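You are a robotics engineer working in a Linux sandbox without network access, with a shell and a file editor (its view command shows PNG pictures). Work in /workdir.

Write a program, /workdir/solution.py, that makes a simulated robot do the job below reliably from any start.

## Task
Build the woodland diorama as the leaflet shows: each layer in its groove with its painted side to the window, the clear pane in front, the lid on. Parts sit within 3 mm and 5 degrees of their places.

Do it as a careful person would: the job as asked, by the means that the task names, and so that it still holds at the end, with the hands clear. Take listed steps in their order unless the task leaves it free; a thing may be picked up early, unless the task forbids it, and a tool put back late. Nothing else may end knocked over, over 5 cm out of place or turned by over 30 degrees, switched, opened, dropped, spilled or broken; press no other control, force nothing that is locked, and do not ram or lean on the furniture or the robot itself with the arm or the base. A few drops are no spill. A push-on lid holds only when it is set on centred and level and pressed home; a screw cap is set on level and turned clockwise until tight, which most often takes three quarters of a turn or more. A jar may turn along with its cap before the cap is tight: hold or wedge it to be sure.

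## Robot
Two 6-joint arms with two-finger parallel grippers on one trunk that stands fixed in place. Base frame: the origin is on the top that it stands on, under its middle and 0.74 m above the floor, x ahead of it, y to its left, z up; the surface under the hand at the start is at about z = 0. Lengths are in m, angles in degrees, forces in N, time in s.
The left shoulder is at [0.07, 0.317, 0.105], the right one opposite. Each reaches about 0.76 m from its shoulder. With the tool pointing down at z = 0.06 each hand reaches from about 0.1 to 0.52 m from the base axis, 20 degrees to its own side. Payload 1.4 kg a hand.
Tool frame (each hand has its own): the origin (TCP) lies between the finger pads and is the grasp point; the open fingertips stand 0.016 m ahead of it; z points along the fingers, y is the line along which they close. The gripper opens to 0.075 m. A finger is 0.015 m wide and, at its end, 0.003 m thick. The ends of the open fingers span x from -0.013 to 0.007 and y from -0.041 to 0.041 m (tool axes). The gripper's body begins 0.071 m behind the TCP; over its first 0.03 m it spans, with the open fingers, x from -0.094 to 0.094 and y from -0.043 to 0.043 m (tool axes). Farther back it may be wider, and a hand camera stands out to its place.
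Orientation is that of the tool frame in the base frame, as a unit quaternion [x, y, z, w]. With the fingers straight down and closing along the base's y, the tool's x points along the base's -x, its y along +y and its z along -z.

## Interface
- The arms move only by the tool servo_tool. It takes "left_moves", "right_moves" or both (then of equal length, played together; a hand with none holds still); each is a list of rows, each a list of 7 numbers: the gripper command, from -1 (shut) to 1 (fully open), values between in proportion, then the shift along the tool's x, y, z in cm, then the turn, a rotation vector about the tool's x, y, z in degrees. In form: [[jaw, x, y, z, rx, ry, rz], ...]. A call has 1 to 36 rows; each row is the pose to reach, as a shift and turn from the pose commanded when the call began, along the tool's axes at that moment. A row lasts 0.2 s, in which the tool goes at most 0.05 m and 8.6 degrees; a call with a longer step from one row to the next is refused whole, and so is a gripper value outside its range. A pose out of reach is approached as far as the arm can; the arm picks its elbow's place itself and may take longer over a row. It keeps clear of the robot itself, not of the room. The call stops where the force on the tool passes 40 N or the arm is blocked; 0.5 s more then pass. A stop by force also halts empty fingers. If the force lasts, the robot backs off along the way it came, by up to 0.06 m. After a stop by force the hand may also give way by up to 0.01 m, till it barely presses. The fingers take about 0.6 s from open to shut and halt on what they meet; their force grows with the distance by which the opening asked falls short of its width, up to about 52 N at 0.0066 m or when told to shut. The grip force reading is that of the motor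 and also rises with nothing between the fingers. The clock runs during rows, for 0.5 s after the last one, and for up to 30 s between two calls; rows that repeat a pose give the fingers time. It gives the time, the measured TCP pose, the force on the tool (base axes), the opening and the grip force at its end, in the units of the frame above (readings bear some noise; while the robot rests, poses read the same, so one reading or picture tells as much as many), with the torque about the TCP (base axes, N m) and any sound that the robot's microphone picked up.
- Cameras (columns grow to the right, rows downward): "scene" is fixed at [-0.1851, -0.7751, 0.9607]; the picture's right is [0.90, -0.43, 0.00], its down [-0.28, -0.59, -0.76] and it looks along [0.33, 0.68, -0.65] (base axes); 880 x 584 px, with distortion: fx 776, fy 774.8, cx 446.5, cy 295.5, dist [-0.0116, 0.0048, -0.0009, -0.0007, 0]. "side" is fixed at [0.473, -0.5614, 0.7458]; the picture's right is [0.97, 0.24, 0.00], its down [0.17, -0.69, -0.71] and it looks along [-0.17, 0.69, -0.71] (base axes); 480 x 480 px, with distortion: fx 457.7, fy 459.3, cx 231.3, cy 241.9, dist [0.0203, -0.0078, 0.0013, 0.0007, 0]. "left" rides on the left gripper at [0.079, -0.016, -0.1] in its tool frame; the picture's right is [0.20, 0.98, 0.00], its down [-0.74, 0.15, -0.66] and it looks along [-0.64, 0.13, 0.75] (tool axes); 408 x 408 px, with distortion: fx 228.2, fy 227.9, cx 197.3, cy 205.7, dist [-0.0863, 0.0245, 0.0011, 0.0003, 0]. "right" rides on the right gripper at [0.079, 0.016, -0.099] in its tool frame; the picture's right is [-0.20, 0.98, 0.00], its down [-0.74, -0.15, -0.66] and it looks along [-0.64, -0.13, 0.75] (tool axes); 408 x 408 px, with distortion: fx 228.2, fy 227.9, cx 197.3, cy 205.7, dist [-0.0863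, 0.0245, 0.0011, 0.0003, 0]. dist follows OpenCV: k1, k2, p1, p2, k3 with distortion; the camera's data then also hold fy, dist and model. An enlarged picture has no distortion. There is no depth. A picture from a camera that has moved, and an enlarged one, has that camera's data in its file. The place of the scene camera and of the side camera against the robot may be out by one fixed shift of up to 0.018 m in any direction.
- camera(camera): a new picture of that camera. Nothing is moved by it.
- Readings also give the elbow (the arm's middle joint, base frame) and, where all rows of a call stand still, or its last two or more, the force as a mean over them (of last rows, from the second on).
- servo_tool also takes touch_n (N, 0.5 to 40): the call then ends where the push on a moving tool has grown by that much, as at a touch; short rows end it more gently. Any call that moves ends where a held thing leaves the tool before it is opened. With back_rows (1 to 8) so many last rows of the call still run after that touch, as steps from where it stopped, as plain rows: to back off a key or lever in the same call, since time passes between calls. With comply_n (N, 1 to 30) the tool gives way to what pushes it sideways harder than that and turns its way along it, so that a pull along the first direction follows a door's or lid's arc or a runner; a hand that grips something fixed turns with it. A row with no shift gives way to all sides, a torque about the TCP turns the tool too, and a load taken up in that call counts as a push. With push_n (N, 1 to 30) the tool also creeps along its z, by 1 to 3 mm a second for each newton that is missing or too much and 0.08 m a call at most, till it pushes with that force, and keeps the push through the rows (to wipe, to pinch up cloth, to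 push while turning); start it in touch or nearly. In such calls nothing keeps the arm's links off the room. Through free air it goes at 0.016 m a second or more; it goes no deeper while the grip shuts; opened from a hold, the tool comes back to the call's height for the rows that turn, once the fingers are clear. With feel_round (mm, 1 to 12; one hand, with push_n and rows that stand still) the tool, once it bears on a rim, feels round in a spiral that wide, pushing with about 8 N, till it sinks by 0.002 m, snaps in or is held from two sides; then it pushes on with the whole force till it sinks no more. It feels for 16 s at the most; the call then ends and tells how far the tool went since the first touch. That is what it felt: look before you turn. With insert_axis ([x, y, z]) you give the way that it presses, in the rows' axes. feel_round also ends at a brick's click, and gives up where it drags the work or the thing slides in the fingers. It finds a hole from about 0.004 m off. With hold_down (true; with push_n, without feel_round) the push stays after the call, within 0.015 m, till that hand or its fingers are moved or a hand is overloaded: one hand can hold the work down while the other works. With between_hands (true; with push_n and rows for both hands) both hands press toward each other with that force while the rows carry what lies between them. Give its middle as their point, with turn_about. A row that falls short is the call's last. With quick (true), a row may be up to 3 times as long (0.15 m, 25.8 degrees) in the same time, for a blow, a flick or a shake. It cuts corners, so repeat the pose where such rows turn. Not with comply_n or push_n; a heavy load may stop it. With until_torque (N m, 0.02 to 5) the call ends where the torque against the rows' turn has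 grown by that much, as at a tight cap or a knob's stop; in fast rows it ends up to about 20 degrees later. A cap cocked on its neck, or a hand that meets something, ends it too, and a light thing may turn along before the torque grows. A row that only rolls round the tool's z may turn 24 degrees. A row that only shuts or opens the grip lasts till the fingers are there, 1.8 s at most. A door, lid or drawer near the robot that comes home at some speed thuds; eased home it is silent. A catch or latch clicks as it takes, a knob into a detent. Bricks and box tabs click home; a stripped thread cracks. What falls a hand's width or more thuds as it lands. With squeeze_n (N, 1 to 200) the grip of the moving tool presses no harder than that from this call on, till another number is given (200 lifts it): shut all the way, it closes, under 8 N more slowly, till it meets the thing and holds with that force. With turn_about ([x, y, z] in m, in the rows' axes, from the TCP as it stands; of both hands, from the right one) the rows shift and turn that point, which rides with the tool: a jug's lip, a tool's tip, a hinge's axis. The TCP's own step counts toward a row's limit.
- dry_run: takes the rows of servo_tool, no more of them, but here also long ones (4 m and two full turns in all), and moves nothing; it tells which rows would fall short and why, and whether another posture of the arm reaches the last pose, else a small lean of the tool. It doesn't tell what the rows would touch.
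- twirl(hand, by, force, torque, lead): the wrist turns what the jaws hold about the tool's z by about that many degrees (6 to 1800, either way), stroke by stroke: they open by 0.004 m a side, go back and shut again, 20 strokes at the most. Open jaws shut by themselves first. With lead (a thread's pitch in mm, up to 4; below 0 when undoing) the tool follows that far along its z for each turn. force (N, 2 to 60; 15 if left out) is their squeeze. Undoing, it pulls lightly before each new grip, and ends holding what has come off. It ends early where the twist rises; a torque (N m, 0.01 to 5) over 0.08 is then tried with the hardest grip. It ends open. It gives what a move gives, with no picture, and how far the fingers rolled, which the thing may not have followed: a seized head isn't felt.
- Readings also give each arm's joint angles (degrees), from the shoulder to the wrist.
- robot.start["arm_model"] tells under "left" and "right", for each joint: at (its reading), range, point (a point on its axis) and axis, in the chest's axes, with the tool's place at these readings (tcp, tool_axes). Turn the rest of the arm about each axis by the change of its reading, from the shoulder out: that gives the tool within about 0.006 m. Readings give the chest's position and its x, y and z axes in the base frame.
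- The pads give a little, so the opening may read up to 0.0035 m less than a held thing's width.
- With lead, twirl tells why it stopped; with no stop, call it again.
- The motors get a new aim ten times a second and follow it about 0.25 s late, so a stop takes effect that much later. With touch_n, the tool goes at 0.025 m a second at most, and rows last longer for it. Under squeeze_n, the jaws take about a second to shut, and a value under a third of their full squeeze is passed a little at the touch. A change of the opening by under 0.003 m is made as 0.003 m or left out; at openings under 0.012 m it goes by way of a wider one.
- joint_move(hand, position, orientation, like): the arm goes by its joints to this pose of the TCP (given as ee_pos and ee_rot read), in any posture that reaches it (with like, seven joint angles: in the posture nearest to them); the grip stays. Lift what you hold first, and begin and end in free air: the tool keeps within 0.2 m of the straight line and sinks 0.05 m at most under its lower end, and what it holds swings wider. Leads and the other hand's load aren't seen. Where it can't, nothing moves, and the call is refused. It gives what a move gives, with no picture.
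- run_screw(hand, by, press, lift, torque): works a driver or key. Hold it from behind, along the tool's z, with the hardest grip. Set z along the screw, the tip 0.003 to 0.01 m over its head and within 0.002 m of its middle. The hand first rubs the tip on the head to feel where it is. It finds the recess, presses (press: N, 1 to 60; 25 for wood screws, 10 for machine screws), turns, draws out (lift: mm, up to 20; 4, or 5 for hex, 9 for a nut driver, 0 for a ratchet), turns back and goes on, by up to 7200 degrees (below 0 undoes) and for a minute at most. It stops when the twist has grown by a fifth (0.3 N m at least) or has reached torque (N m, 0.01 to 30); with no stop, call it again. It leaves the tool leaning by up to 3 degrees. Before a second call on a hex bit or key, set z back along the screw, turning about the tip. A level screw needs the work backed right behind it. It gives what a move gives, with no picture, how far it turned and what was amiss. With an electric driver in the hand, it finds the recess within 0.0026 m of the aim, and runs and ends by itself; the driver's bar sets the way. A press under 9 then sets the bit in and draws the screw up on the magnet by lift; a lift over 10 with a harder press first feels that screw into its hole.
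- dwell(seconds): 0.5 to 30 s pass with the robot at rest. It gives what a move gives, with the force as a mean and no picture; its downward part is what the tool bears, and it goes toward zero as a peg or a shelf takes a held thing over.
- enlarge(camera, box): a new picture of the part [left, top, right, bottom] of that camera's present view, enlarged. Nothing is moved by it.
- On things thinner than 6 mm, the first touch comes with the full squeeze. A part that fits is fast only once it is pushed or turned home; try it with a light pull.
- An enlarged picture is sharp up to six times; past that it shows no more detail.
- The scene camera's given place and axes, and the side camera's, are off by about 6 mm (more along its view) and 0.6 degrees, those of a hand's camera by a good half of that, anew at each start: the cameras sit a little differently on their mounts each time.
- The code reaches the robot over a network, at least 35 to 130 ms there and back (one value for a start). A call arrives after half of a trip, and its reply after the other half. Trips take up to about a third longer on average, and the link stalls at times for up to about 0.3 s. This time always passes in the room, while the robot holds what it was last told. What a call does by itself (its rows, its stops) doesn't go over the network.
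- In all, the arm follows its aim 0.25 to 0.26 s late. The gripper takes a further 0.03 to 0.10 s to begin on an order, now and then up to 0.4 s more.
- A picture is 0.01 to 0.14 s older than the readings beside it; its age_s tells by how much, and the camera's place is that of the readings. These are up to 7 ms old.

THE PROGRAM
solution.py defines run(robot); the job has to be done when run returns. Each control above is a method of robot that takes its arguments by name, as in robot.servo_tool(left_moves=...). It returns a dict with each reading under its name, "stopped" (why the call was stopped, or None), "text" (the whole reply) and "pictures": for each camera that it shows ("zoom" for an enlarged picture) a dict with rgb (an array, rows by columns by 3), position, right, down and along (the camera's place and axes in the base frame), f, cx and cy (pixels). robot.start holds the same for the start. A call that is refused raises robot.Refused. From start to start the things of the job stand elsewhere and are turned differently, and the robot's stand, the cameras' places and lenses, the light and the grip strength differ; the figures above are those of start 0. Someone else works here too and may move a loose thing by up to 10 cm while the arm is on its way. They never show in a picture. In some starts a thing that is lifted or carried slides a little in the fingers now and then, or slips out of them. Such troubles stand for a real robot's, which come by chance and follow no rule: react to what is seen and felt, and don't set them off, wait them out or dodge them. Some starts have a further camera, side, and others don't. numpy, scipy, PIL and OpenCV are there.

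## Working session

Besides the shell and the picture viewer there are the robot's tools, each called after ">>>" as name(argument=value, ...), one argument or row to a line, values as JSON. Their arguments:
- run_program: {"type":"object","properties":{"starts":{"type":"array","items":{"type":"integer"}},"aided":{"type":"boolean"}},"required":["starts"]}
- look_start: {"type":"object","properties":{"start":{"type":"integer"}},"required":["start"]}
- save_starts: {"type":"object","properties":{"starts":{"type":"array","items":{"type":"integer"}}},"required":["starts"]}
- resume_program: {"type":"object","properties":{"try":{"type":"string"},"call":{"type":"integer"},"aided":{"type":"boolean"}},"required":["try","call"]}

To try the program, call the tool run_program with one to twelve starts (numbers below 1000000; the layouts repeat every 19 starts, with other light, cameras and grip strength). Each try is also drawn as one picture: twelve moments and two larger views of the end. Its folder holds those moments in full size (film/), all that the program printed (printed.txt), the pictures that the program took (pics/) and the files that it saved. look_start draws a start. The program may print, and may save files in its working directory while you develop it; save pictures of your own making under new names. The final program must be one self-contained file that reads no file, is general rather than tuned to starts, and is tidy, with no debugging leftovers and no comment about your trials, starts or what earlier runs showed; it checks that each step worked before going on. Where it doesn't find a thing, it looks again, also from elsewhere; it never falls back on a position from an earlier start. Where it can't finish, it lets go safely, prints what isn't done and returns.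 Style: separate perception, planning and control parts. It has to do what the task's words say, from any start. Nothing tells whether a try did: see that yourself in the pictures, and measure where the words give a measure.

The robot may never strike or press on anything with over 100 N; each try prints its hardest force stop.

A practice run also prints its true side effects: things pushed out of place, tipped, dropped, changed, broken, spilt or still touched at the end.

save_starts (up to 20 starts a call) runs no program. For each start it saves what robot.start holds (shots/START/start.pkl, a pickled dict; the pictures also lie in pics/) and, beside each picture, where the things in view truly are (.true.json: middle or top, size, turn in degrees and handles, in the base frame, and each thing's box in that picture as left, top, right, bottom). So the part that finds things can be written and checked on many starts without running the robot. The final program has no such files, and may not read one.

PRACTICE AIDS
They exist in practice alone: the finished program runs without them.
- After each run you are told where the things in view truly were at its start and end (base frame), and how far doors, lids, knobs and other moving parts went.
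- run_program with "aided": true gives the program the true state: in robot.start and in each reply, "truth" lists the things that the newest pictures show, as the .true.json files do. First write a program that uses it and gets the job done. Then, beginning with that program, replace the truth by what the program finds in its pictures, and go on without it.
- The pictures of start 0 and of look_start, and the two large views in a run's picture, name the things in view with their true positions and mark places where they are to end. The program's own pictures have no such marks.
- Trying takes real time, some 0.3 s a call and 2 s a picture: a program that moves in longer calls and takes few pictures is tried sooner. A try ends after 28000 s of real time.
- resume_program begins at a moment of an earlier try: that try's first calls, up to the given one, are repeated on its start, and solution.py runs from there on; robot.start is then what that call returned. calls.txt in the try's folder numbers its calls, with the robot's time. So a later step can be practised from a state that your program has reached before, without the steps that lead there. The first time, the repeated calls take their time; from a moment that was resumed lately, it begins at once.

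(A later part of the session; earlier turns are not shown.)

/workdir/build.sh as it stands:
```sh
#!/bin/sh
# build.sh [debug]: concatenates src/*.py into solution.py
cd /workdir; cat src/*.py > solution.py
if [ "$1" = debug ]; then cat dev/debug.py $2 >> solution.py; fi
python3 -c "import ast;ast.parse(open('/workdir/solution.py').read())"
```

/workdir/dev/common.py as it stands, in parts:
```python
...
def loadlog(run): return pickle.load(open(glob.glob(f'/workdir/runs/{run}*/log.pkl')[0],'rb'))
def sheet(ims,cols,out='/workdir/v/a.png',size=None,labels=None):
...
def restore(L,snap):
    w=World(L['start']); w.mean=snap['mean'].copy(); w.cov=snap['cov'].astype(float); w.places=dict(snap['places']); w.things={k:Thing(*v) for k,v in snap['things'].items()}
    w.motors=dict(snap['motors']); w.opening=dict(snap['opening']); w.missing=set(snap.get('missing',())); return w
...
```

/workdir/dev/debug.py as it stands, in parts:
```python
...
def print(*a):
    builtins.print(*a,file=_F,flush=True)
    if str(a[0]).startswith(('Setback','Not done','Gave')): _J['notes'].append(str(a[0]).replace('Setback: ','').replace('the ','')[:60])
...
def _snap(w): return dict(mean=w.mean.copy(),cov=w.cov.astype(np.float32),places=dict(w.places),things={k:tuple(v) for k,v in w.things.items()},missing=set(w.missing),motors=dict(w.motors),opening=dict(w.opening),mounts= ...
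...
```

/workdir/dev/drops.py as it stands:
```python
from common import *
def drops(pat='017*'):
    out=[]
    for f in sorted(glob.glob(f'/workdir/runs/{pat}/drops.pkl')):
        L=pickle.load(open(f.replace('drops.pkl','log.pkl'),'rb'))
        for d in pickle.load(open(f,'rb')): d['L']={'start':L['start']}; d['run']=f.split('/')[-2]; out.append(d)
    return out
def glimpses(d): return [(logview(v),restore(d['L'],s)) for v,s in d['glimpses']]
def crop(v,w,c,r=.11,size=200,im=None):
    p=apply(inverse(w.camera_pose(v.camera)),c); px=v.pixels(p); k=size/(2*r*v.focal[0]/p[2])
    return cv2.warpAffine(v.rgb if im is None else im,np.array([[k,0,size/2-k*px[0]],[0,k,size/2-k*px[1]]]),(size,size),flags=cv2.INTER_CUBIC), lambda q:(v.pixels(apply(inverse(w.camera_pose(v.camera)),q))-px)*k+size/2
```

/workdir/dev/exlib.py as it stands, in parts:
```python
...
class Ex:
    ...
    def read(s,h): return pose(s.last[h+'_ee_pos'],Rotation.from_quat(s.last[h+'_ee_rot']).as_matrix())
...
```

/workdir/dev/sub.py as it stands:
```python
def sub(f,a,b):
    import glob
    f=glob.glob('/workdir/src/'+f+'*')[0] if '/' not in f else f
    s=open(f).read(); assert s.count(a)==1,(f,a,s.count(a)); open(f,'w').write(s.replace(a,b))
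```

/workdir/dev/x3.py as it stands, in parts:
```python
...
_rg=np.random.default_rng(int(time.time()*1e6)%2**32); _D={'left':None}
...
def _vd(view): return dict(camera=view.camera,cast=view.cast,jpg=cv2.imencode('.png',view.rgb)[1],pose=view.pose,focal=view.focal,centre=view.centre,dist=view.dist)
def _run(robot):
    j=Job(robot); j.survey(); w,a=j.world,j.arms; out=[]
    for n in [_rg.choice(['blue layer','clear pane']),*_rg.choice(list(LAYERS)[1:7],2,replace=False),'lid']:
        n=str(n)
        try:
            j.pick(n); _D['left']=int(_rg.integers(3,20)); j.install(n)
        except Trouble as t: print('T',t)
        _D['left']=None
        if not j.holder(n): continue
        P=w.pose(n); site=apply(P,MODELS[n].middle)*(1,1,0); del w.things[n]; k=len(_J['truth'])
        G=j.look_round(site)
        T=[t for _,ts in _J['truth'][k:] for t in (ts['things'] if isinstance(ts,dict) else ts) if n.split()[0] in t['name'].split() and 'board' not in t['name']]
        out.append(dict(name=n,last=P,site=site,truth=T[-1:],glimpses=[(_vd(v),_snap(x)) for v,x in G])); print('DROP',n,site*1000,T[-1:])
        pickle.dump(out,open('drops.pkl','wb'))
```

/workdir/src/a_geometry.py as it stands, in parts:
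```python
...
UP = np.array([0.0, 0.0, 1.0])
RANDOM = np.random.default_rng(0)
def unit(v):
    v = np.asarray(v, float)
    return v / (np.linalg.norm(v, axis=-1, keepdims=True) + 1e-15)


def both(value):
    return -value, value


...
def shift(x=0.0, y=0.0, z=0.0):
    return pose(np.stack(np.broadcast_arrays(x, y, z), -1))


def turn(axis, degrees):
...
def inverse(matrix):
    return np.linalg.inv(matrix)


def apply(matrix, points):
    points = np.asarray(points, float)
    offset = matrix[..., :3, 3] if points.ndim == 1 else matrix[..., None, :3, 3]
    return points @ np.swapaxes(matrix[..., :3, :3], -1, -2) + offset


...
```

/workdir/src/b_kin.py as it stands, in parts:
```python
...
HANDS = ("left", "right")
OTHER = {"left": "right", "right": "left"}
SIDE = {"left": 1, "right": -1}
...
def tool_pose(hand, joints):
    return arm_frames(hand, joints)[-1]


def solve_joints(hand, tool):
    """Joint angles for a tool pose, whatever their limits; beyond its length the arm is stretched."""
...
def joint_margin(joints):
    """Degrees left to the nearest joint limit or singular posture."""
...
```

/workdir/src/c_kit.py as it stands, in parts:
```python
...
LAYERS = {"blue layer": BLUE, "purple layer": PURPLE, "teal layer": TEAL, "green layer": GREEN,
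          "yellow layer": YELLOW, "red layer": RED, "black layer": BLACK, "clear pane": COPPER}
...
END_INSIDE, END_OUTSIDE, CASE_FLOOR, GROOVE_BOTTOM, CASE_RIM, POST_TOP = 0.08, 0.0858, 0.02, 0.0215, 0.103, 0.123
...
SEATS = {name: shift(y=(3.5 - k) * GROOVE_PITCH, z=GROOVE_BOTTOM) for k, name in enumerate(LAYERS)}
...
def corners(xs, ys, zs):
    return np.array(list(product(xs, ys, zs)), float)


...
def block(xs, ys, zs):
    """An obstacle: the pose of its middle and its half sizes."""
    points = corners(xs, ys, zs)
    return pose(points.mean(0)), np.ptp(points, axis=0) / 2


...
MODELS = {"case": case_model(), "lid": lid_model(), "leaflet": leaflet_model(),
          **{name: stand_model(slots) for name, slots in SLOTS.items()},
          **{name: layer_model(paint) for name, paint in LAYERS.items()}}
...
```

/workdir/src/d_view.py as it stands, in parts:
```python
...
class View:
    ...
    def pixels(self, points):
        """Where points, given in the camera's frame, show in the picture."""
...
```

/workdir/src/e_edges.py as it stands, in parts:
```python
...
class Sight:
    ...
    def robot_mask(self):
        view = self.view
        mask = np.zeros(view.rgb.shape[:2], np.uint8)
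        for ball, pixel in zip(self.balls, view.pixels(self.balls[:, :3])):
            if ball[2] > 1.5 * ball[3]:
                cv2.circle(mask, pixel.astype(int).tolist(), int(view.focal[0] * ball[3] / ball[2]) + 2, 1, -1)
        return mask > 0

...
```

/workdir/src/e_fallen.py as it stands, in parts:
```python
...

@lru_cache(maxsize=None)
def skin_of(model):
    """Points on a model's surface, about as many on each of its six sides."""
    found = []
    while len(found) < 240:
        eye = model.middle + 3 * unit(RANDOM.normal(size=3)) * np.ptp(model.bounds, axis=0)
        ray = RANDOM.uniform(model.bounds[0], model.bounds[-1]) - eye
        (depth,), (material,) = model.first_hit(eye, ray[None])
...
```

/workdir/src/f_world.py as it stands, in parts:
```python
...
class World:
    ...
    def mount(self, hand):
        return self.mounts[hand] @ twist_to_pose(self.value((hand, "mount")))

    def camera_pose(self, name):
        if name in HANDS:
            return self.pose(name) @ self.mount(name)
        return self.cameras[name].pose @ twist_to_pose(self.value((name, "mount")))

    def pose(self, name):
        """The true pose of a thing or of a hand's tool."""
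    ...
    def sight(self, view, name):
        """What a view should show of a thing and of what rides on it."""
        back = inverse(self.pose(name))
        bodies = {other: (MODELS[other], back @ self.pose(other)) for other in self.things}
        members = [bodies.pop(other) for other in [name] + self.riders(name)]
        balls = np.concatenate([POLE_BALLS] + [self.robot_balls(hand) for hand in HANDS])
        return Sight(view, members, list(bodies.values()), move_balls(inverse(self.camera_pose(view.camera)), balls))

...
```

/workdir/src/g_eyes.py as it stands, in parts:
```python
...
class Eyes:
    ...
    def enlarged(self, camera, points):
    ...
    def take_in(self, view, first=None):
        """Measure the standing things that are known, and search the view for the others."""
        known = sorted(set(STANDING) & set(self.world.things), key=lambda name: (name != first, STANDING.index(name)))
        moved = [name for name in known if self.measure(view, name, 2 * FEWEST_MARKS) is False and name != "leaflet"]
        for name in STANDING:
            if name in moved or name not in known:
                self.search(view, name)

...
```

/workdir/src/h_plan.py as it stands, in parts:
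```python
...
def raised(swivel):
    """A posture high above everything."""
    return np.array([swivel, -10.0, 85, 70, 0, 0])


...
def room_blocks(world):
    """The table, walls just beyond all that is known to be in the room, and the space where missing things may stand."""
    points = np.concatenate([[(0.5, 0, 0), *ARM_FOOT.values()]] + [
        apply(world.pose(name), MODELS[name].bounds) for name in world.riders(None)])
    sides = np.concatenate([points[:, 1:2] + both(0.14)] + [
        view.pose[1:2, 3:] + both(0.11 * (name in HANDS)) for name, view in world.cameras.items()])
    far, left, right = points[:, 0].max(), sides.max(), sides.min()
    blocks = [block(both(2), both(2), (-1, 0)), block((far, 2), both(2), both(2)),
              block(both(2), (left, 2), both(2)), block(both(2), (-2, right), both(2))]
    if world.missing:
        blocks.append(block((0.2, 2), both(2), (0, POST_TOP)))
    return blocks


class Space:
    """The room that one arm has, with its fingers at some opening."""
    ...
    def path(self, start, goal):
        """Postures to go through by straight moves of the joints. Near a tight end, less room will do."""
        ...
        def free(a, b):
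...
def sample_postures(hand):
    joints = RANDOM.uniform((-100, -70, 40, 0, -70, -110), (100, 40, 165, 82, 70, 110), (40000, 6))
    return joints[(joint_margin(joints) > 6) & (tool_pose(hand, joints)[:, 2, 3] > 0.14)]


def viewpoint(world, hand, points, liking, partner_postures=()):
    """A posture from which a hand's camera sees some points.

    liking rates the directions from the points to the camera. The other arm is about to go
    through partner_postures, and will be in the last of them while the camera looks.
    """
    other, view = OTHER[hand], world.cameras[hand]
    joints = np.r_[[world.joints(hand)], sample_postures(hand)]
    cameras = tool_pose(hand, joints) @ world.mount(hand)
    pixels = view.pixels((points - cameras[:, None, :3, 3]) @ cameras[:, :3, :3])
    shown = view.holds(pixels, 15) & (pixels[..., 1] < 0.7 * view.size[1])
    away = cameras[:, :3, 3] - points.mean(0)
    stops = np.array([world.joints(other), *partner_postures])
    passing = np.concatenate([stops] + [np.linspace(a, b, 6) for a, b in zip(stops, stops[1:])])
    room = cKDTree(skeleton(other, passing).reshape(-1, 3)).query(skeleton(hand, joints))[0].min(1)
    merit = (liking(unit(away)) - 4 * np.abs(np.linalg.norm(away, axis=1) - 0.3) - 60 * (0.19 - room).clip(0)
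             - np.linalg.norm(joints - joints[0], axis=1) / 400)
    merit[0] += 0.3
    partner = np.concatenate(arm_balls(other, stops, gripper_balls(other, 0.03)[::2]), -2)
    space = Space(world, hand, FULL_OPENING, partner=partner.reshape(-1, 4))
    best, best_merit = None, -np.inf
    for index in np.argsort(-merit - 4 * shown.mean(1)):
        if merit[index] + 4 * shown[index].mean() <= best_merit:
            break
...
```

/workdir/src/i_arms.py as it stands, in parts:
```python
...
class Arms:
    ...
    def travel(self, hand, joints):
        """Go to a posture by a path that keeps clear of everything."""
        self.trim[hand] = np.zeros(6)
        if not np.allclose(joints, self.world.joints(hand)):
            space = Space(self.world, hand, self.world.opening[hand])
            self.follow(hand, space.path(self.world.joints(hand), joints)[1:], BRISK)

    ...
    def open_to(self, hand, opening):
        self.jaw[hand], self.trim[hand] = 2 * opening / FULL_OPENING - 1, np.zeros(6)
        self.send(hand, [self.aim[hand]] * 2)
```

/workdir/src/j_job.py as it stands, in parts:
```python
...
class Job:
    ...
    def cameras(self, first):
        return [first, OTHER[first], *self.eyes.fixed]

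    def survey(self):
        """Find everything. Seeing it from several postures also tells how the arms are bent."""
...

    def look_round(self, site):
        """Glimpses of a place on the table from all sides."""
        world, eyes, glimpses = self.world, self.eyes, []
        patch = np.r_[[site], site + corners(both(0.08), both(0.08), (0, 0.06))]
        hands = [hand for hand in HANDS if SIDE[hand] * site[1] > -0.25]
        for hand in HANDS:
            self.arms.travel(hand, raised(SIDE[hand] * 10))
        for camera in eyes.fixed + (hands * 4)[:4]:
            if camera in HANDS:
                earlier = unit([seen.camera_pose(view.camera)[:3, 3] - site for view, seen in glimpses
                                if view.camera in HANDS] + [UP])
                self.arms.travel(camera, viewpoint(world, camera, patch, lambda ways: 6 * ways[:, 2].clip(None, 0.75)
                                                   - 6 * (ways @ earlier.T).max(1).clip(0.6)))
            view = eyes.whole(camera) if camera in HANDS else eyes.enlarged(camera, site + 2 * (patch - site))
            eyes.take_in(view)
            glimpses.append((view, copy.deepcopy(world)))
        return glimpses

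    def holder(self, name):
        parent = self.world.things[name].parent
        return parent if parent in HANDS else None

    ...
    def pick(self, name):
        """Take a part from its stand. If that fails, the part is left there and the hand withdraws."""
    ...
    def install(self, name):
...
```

View /workdir/v/a.png

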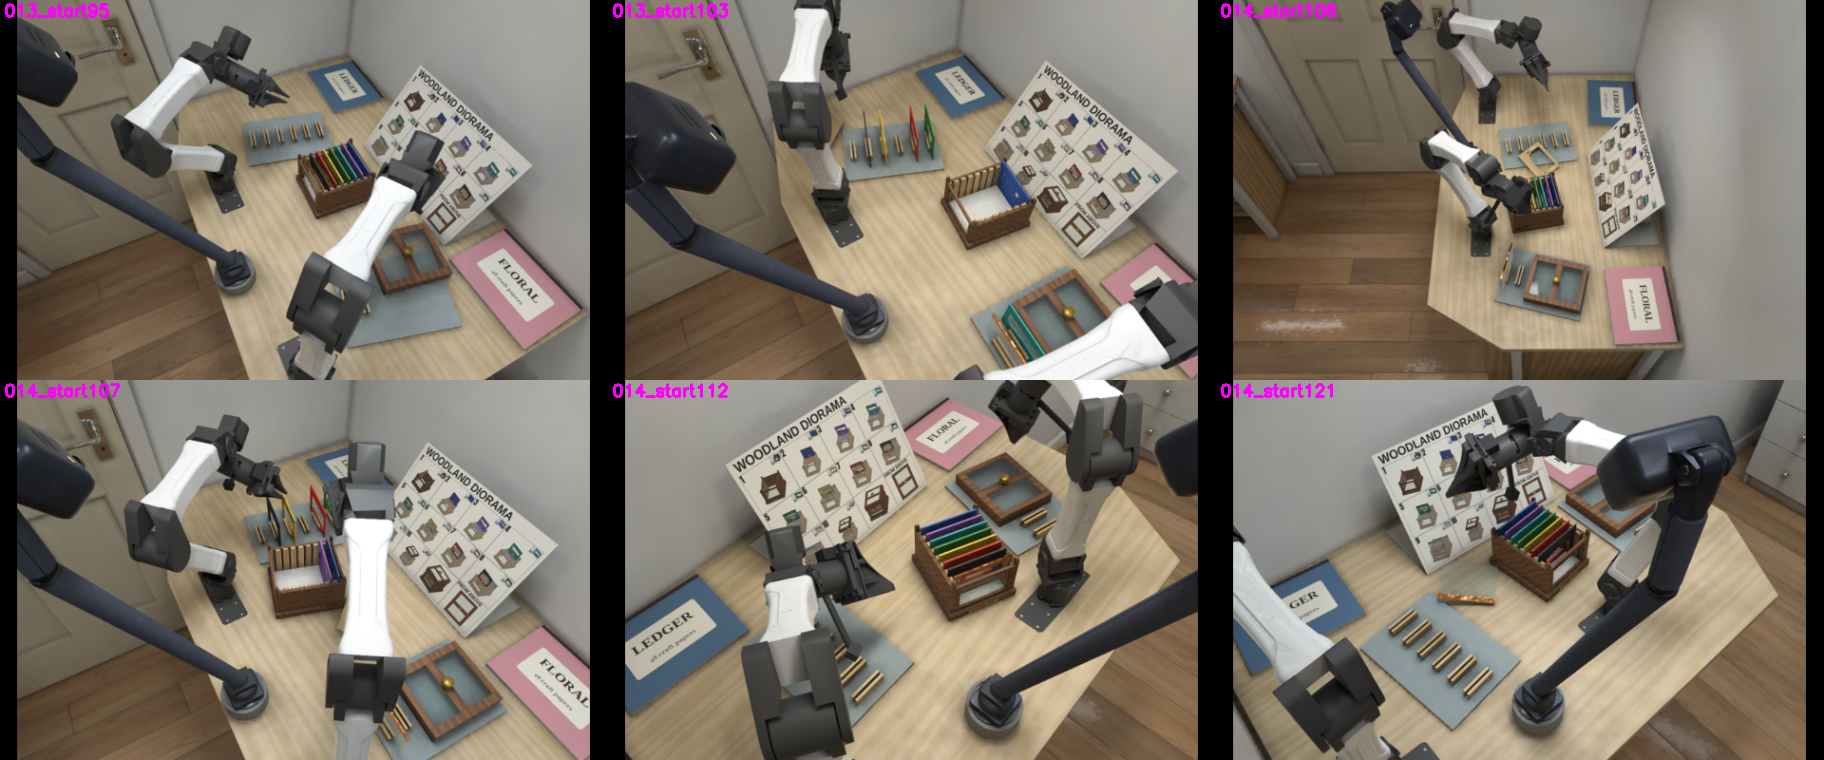

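```bash
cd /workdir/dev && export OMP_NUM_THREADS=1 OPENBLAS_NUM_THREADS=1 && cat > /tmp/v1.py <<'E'
import sys; sys.path.insert(0,'/workdir/dev')
from drops import *
D=drops('017*'); ims=[];lab=[]
for i,d in enumerate(D):
    t=d['truth'][0]; print(i,d['run'],d['name'],np.round(t['centre'],3),t['tilt'],round(np.linalg.norm((t['centre']-d['site'])[:2]),2),[v['camera'][:2] for v,_ in d['glimpses']])
    G=glimpses(d)
    def q(g):
        v,w=g; p=apply(inverse(w.camera_pose(v.camera)),t['centre']); px=v.pixels(p); return (v.camera in HANDS)*1000-np.linalg.norm(px-(204,150))
    v,w=max(G,key=q); ims.append(crop(v,w,t['centre'],.12,190)[0]); lab.append(i)
sheet(ims,8,labels=lab)
E
python3 /tmp/v1.py
```

```text
0 017_start1 clear pane [ 0.339 -0.04   0.002] 90 0.07 ['sc', 'si', 'le', 'ri', 'le', 'ri']
1 017_start1 black layer [0.254 0.093 0.125] 46 0.01 ['sc', 'si', 'le', 'ri', 'le', 'ri']
2 017_start1 yellow layer [0.285 0.131 0.122] 73 0.02 ['sc', 'si', 'le', 'ri', 'le', 'ri']
3 017_start1 lid [ 0.426 -0.04   0.032] 2 0.06 ['sc', 'si', 'le', 'ri', 'le', 'ri']
4 017_start11 blue layer [ 0.304 -0.059  0.069] 85 0.15 ['sc', 'si', 'le', 'ri', 'le', 'ri']
5 017_start11 red layer [ 0.217 -0.23   0.087] 90 0.01 ['sc', 'si', 'le', 'ri', 'le', 'ri']
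6 017_start11 yellow layer [ 0.234 -0.216  0.12 ] 35 0.0 ['sc', 'si', 'le', 'ri', 'le', 'ri']
7 017_start11 lid [ 0.353 -0.291  0.082] 61 0.14 ['sc', 'si', 'le', 'ri', 'le', 'ri']
8 017_start13 blue layer [0.371 0.122 0.067] 90 0.03 ['sc', 'si', 'le', 'ri', 'le', 'ri']
9 017_start13 green layer [0.358 0.18  0.106] 90 0.15 ['sc', 'si', 'le', 'ri', 'le', 'ri']
10 017_start13 yellow layer [ 0.097 -0.005  0.029] 68 0.13 ['sc', 'si', 'le', 'ri', 'le', 'ri']
11 017_start13 lid [0.373 0.122 0.148] 14 0.03 ['sc', 'si', 'le', 'ri', 'le', 'ri']
12 017_start18 clear pane [ 0.152 -0.617  0.008] 97 0.24 ['sc', 'si', 'ri', 'ri', 'ri', 'ri']
13 017_start18 purple layer [ 0.357 -0.055  0.008] 84 0.14 ['sc', 'si', 'le', 'ri', 'le', 'ri']
14 017_start18 teal layer [ 0.147 -0.25   0.056] 90 0.02 ['sc', 'si', 'le', 'ri', 'le', 'ri']
15 017_start18 lid [ 0.301 -0.259  0.137] 11 0.06 ['sc', 'si', 'le', 'ri', 'le', 'ri']
16 017_start5 blue layer [0.327 0.196 0.058] 7 0.18 ['sc', 'si', 'le', 'ri', 'le', 'ri']
17 017_start5 purple layer [ 0.264 -0.184  0.071] 90 0.05 ['sc', 'si', 'le', 'ri', 'le', 'ri']
18 017_start5 yellow layer [ 0.266 -0.214  0.128] 36 0.01 ['sc', 'si', 'le', 'ri', 'le', 'ri']
19 017_start5 lid [ 0.261 -0.213  0.136] 9 0.02 ['sc', 'si', 'le', 'ri', 'le', 'ri']
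20 017_start8 purple layer [0.291 0.436 0.058] 10 0.21 ['sc', 'si', 'le', 'ri', 'le', 'ri']
21 017_start8 lid [0.4   0.112 0.136] 11 0.02 ['sc', 'si', 'le', 'ri', 'le', 'ri']
```

View /workdir/v/a.png

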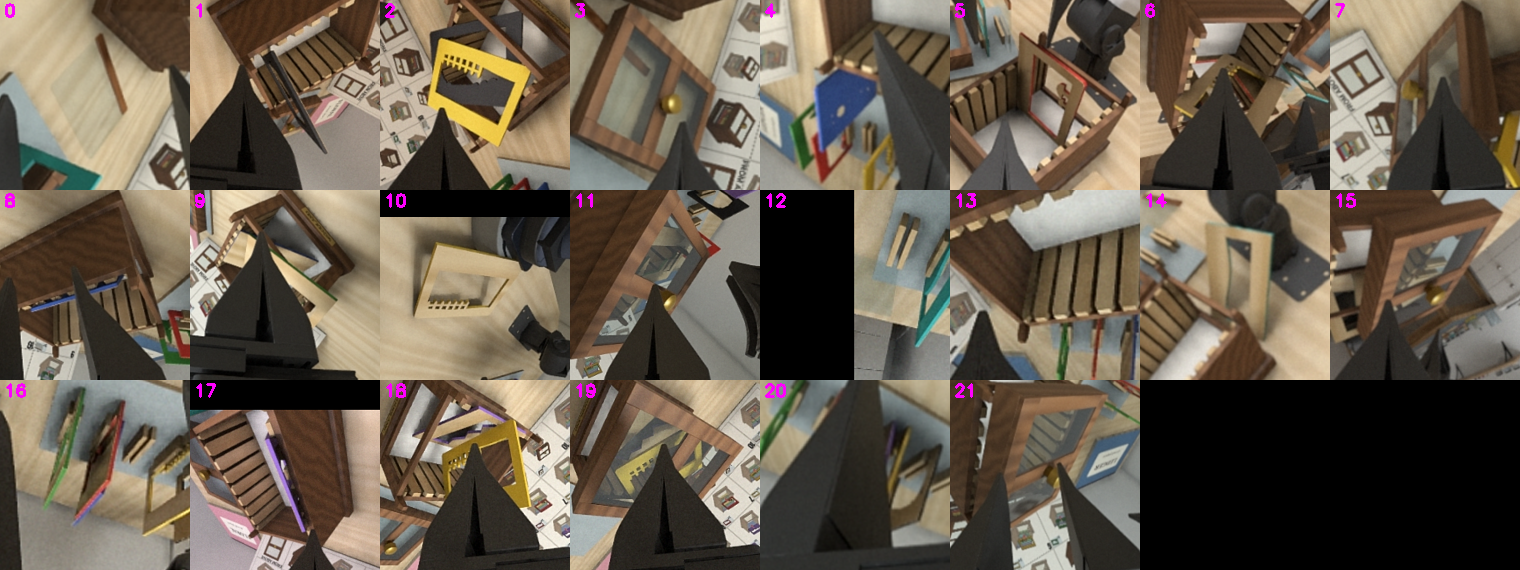

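```bash
cd /workdir/dev && export OMP_NUM_THREADS=1 OPENBLAS_NUM_THREADS=1 && cat > /tmp/v1.py <<'E'
import sys; sys.path.insert(0,'/workdir/dev')
from drops import *
L=loadlog('014_start106'); w=restore(L,L['end'])
print(tool_pose('left',raised(0))[:3,3],(tool_pose('left',raised(0))@w.mount('left'))[:3,2:])
for name,q in (('now',sample_postures('left')),('wide',RANDOM.uniform((-120, -70, 35, -30, -70, -110), (120, 40, 165, 82, 70, 110), (40000, 6)))):
  q=q[joint_margin(q)>6]; T=tool_pose('left',q); C=T@w.mount('left'); v=w.cameras['left']
  for site in (0.3,0.3,0),(0.15,0.42,0),(0.4,0,0),(0.1,0.05,0),(0.3,0.6,0),(0.45,-0.1,0):
    p=np.einsum('nji,nj->ni',C[:,:3,:3],site-C[:,:3,3]); px=v.pixels(p); d=np.linalg.norm(p,axis=1); el=C[:,2,3]/d
    ok=(np.abs(px-(204,150))<70).all(1)&(T[:,2,3]>.22)
    print(name,site,len(q),ok.sum(),(ok&(el>.75)).sum(),np.percentile(d[ok&(el>.75)],[0,20,50,90]).round(2) if (ok&(el>.75)).any() else '')
E
python3 /tmp/v1.py
```

```text
[0.3571 0.3    0.2643] [[ 0.9587  0.2334]
 [ 0.1348  0.2836]
 [-0.2506  0.3032]]
now (0.3, 0.3, 0) 16666 5 5 [0.36 0.37 0.4  0.41]
now (0.15, 0.42, 0) 16666 0 0 
now (0.4, 0, 0) 16666 121 60 [0.36 0.42 0.47 0.53]
now (0.1, 0.05, 0) 16666 9 9 [0.35 0.36 0.37 0.47]
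now (0.3, 0.6, 0) 16666 70 55 [0.36 0.38 0.43 0.5 ]
now (0.45, -0.1, 0) 16666 219 69 [0.36 0.44 0.52 0.62]
wide (0.3, 0.3, 0) 29370 5 5 [0.34 0.35 0.43 0.45]
wide (0.15, 0.42, 0) 29370 0 0 
wide (0.4, 0, 0) 29370 88 39 [0.36 0.44 0.47 0.53]
wide (0.1, 0.05, 0) 29370 8 6 [0.35 0.37 0.38 0.4 ]
wide (0.3, 0.6, 0) 29370 44 29 [0.34 0.39 0.43 0.46]
wide (0.45, -0.1, 0) 29370 156 36 [0.37 0.42 0.49 0.64]
```

```bash
cd /workdir/dev && export OMP_NUM_THREADS=1 OPENBLAS_NUM_THREADS=1 && cp -r ../src ../old/src_ctx3 && cat > /tmp/v1.py <<'E'
import sys,time; sys.path.insert(0,'/workdir/dev')
from drops import *
L=loadlog('014_start106'); w=restore(L,L['end']); v=w.cameras['left']
n=40000
turns=Rotation.random(2*n,RANDOM).as_matrix(); turns=turns[turns[:,2,2]<0]; n=len(turns)
rel=pose(rotation=turns)@shift(z=-RANDOM.uniform(.2,.6,n))@turn('x',RANDOM.normal(-14,12,n))@turn('y',RANDOM.normal(0,14,n))
for site in (0.3,0.3,0),(0.15,0.42,0),(0.2,0.3,0),(0.4,0,0),(0.1,0.05,0),(0.3,0.6,0),(0.45,-0.1,0),(.3,-.25,.1):
    t0=time.time(); T=pose(site)@rel@inverse(w.mount('left')); q=solve_joints('left',T); ok=(joint_margin(q)>6)&(q[:,1]>-70)&(T[:,2,3]>.22); C=T[ok]@w.mount('left')
    p=np.einsum('nji,nj->ni',C[:,:3,:3],site-C[:,:3,3]); px=v.pixels(p); d=np.linalg.norm(p,axis=1); el=C[:,2,3]/d
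    print(site,ok.sum(),(el>.75).sum(),np.percentile(d[el>.75],[0,20,50,90]).round(2) if ((el>.75)).any() else '',px.mean(0),time.time()-t0)
for op in 0.0,0.075:
    w.opening['left']=op; m=w.sight(v,'case').robot_mask(); print(op,[(int(m[:,c].argmax())) for c in range(10,408,30)])
E
python3 /tmp/v1.py
```

```text
(0.3, 0.3, 0) 39 39 [0.3  0.33 0.37 0.41] [225.0197 127.4454] 0.05646491050720215
(0.15, 0.42, 0) 2 2 [0.33 0.35 0.38 0.42] [150.662  183.8555] 0.052408695220947266
(0.2, 0.3, 0) 5 5 [0.33 0.36 0.38 0.39] [192.8438 185.9233] 0.0447230339050293
(0.4, 0, 0) 266 172 [0.31 0.38 0.42 0.5 ] [203.1863 135.5879] 0.049781084060668945
(0.1, 0.05, 0) 25 23 [0.32 0.33 0.37 0.45] [196.8555 134.1813] 0.05099940299987793
(0.3, 0.6, 0) 178 137 [0.3  0.37 0.4  0.46] [207.17   138.2178] 0.04761385917663574
(0.45, -0.1, 0) 365 143 [0.31 0.39 0.44 0.54] [203.3571 129.2977] 0.05000019073486328
(0.3, -0.25, 0.1) 907 496 [0.2  0.32 0.38 0.5 ] [201.1994 131.7386] 0.05316877365112305
0.0 [16, 91, 99, 70, 131, 219, 176, 213, 245, 299, 304, 322, 0, 0]
0.075 [16, 91, 99, 70, 131, 308, 295, 299, 193, 213, 245, 277, 0, 0]
```

```bash
cd /workdir/dev && export OMP_NUM_THREADS=1 OPENBLAS_NUM_THREADS=1 && cat > /tmp/e.py <<'E'
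import sys; sys.path.insert(0,'/workdir/dev')
from sub import sub
sub('h_','''@lru_cache(maxsize=None)
def sample_postures(hand):
    joints = RANDOM.uniform((-100, -70, 40, 0, -70, -110), (100, 40, 165, 82, 70, 110), (40000, 6))
    return joints[(joint_margin(joints) > 6) & (tool_pose(hand, joints)[:, 2, 3] > 0.14)]


def viewpoint(world, hand, points, liking, partner_postures=()):''','''def looking_postures(world, hand, target, count=60000):
    """Easy postures, most of which have a point in the part of the camera's picture that the fingers leave free."""
    low, high = (-110, -70, 40, -10, -70, -110), (110, 45, 165, 82, 70, 110)
    aside = RANDOM.normal((-14, 0), 13, (count, 2))
    cameras = (pose(target, Rotation.random(count, RANDOM).as_matrix()) @ shift(z=-RANDOM.uniform(0.2, 0.6, count))
               @ turn("x", aside[:, 0]) @ turn("y", aside[:, 1]))
    joints = np.r_[solve_joints(hand, cameras[cameras[:, 2, 3] > 0.15] @ inverse(world.mount(hand))),
                   RANDOM.uniform(low, high, (count // 10, 6))]
    easy = (joint_margin(joints) > 6) & (joints > low).all(1) & (joints < high).all(1)
    return joints[easy][tool_pose(hand, joints[easy])[:, 2, 3] > 0.14]


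def viewpoint(world, hand, points, liking, partner_postures=(), distance=0.3):''')
sub('h_','sample_postures(hand)]','looking_postures(world, hand, points.mean(0))]')
sub('h_','axis=1) - 0.3) - 60','axis=1) - distance) - 60')
sub('h_','''        blocks.append(block((0.2, 2), both(2), (0, POST_TOP)))
''','''        blocks.append(block((0.2, 2), both(2), (0, POST_TOP)))
    if world.missing & set(SEATS):
        middle, half = block(both(0.1), both(0.11), (0, POST_TOP + 0.07))
        blocks.append((world.pose("case") @ middle, half))
''')
s=open('/workdir/src/j_job.py').read()
a=s.index('    def look_round'); b=s.index('    def holder')
s=s[:a]+'''    def look_round(self, site, reach, earlier):
        """Glimpses of a place from directions that differ from each other and from those of earlier glimpses."""
        world, eyes, glimpses = self.world, self.eyes, []
        patch = np.r_[site + corners(*[(-reach, 0, reach)] * 2, [0]), site + corners(both(0.05), both(0.05), [0.07])]
        near = "left" if site[1] > 0 else "right"
        for step, hand in enumerate([near, OTHER[near] if abs(site[1]) < 0.3 else near]):
            used = unit([seen.camera_pose(view.camera)[:3, 3] - site for view, seen in earlier + glimpses
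                         if view.camera in HANDS] + [-UP])
            self.arms.travel(hand, viewpoint(
                world, hand, patch, lambda ways: 6 * ways[:, 2].clip(None, 0.8) - 8 * (ways @ used.T).max(1).clip(0.7),
                distance=0.17 + 1.5 * reach))
            for camera in [hand, *eyes.fixed][:None if step else 1]:
                view = eyes.enlarged(camera, site + 1.3 * (patch - site))
                eyes.take_in(view)
                glimpses.append((view, copy.deepcopy(world)))
        return glimpses

'''+s[b:]
open('/workdir/src/j_job.py','w').write(s)
s=open('/workdir/dev/x3.py').read()
a=s.index('def _run')
s=s[:a]+'''def _truth_of(n,k):
    return [t for _,ts in _J['truth'][k:] for t in (ts['things'] if isinstance(ts,dict) else ts) if n.split()[0] in t['name'].split() and 'board' not in t['name']]
def _run(robot):
    j=Job(robot); j.survey(); w,a=j.world,j.arms; out=[]
    for n in _rg.permutation([_rg.choice(['blue layer','clear pane']),*_rg.choice(list(LAYERS)[1:7],2,replace=False),'lid'][:3+(_rg.random()<.6)]):
        n=str(n)
        try:
            j.pick(n); _D['left']=int(_rg.integers(3,9)); j.install(n)
        except Trouble as t: print('T',t)
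        _D['left']=None
        if not j.holder(n): continue
        P=w.pose(n); site=apply(P,MODELS[n].middle)*(1,1,0); del w.things[n]; k=len(_J['truth'])
        for h in HANDS: a.travel(h,raised(w.joints(h)[0]*.5+SIDE[h]*15)); a.open_to(h,0)
        w.missing.add(n)
        G=j.look_round(site,.18,[]); T=_truth_of(n,k); m=len(G)
        if T: G+=j.look_round(np.array(T[-1]['centre']),.08,G)
        w.missing.discard(n)
        out.append(dict(name=n,last=P,site=site,truth=T[-1:],first=m,glimpses=[(_vd(v),_snap(x)) for v,x in G])); print('DROP',n,site*1000,T[-1:])
        pickle.dump(out,open('drops.pkl','wb'))
'''
open('/workdir/dev/x3.py','w').write(s)
E
python3 /tmp/e.py && cd .. && ./build.sh debug dev/x3.py
```

```text
(no output)
```

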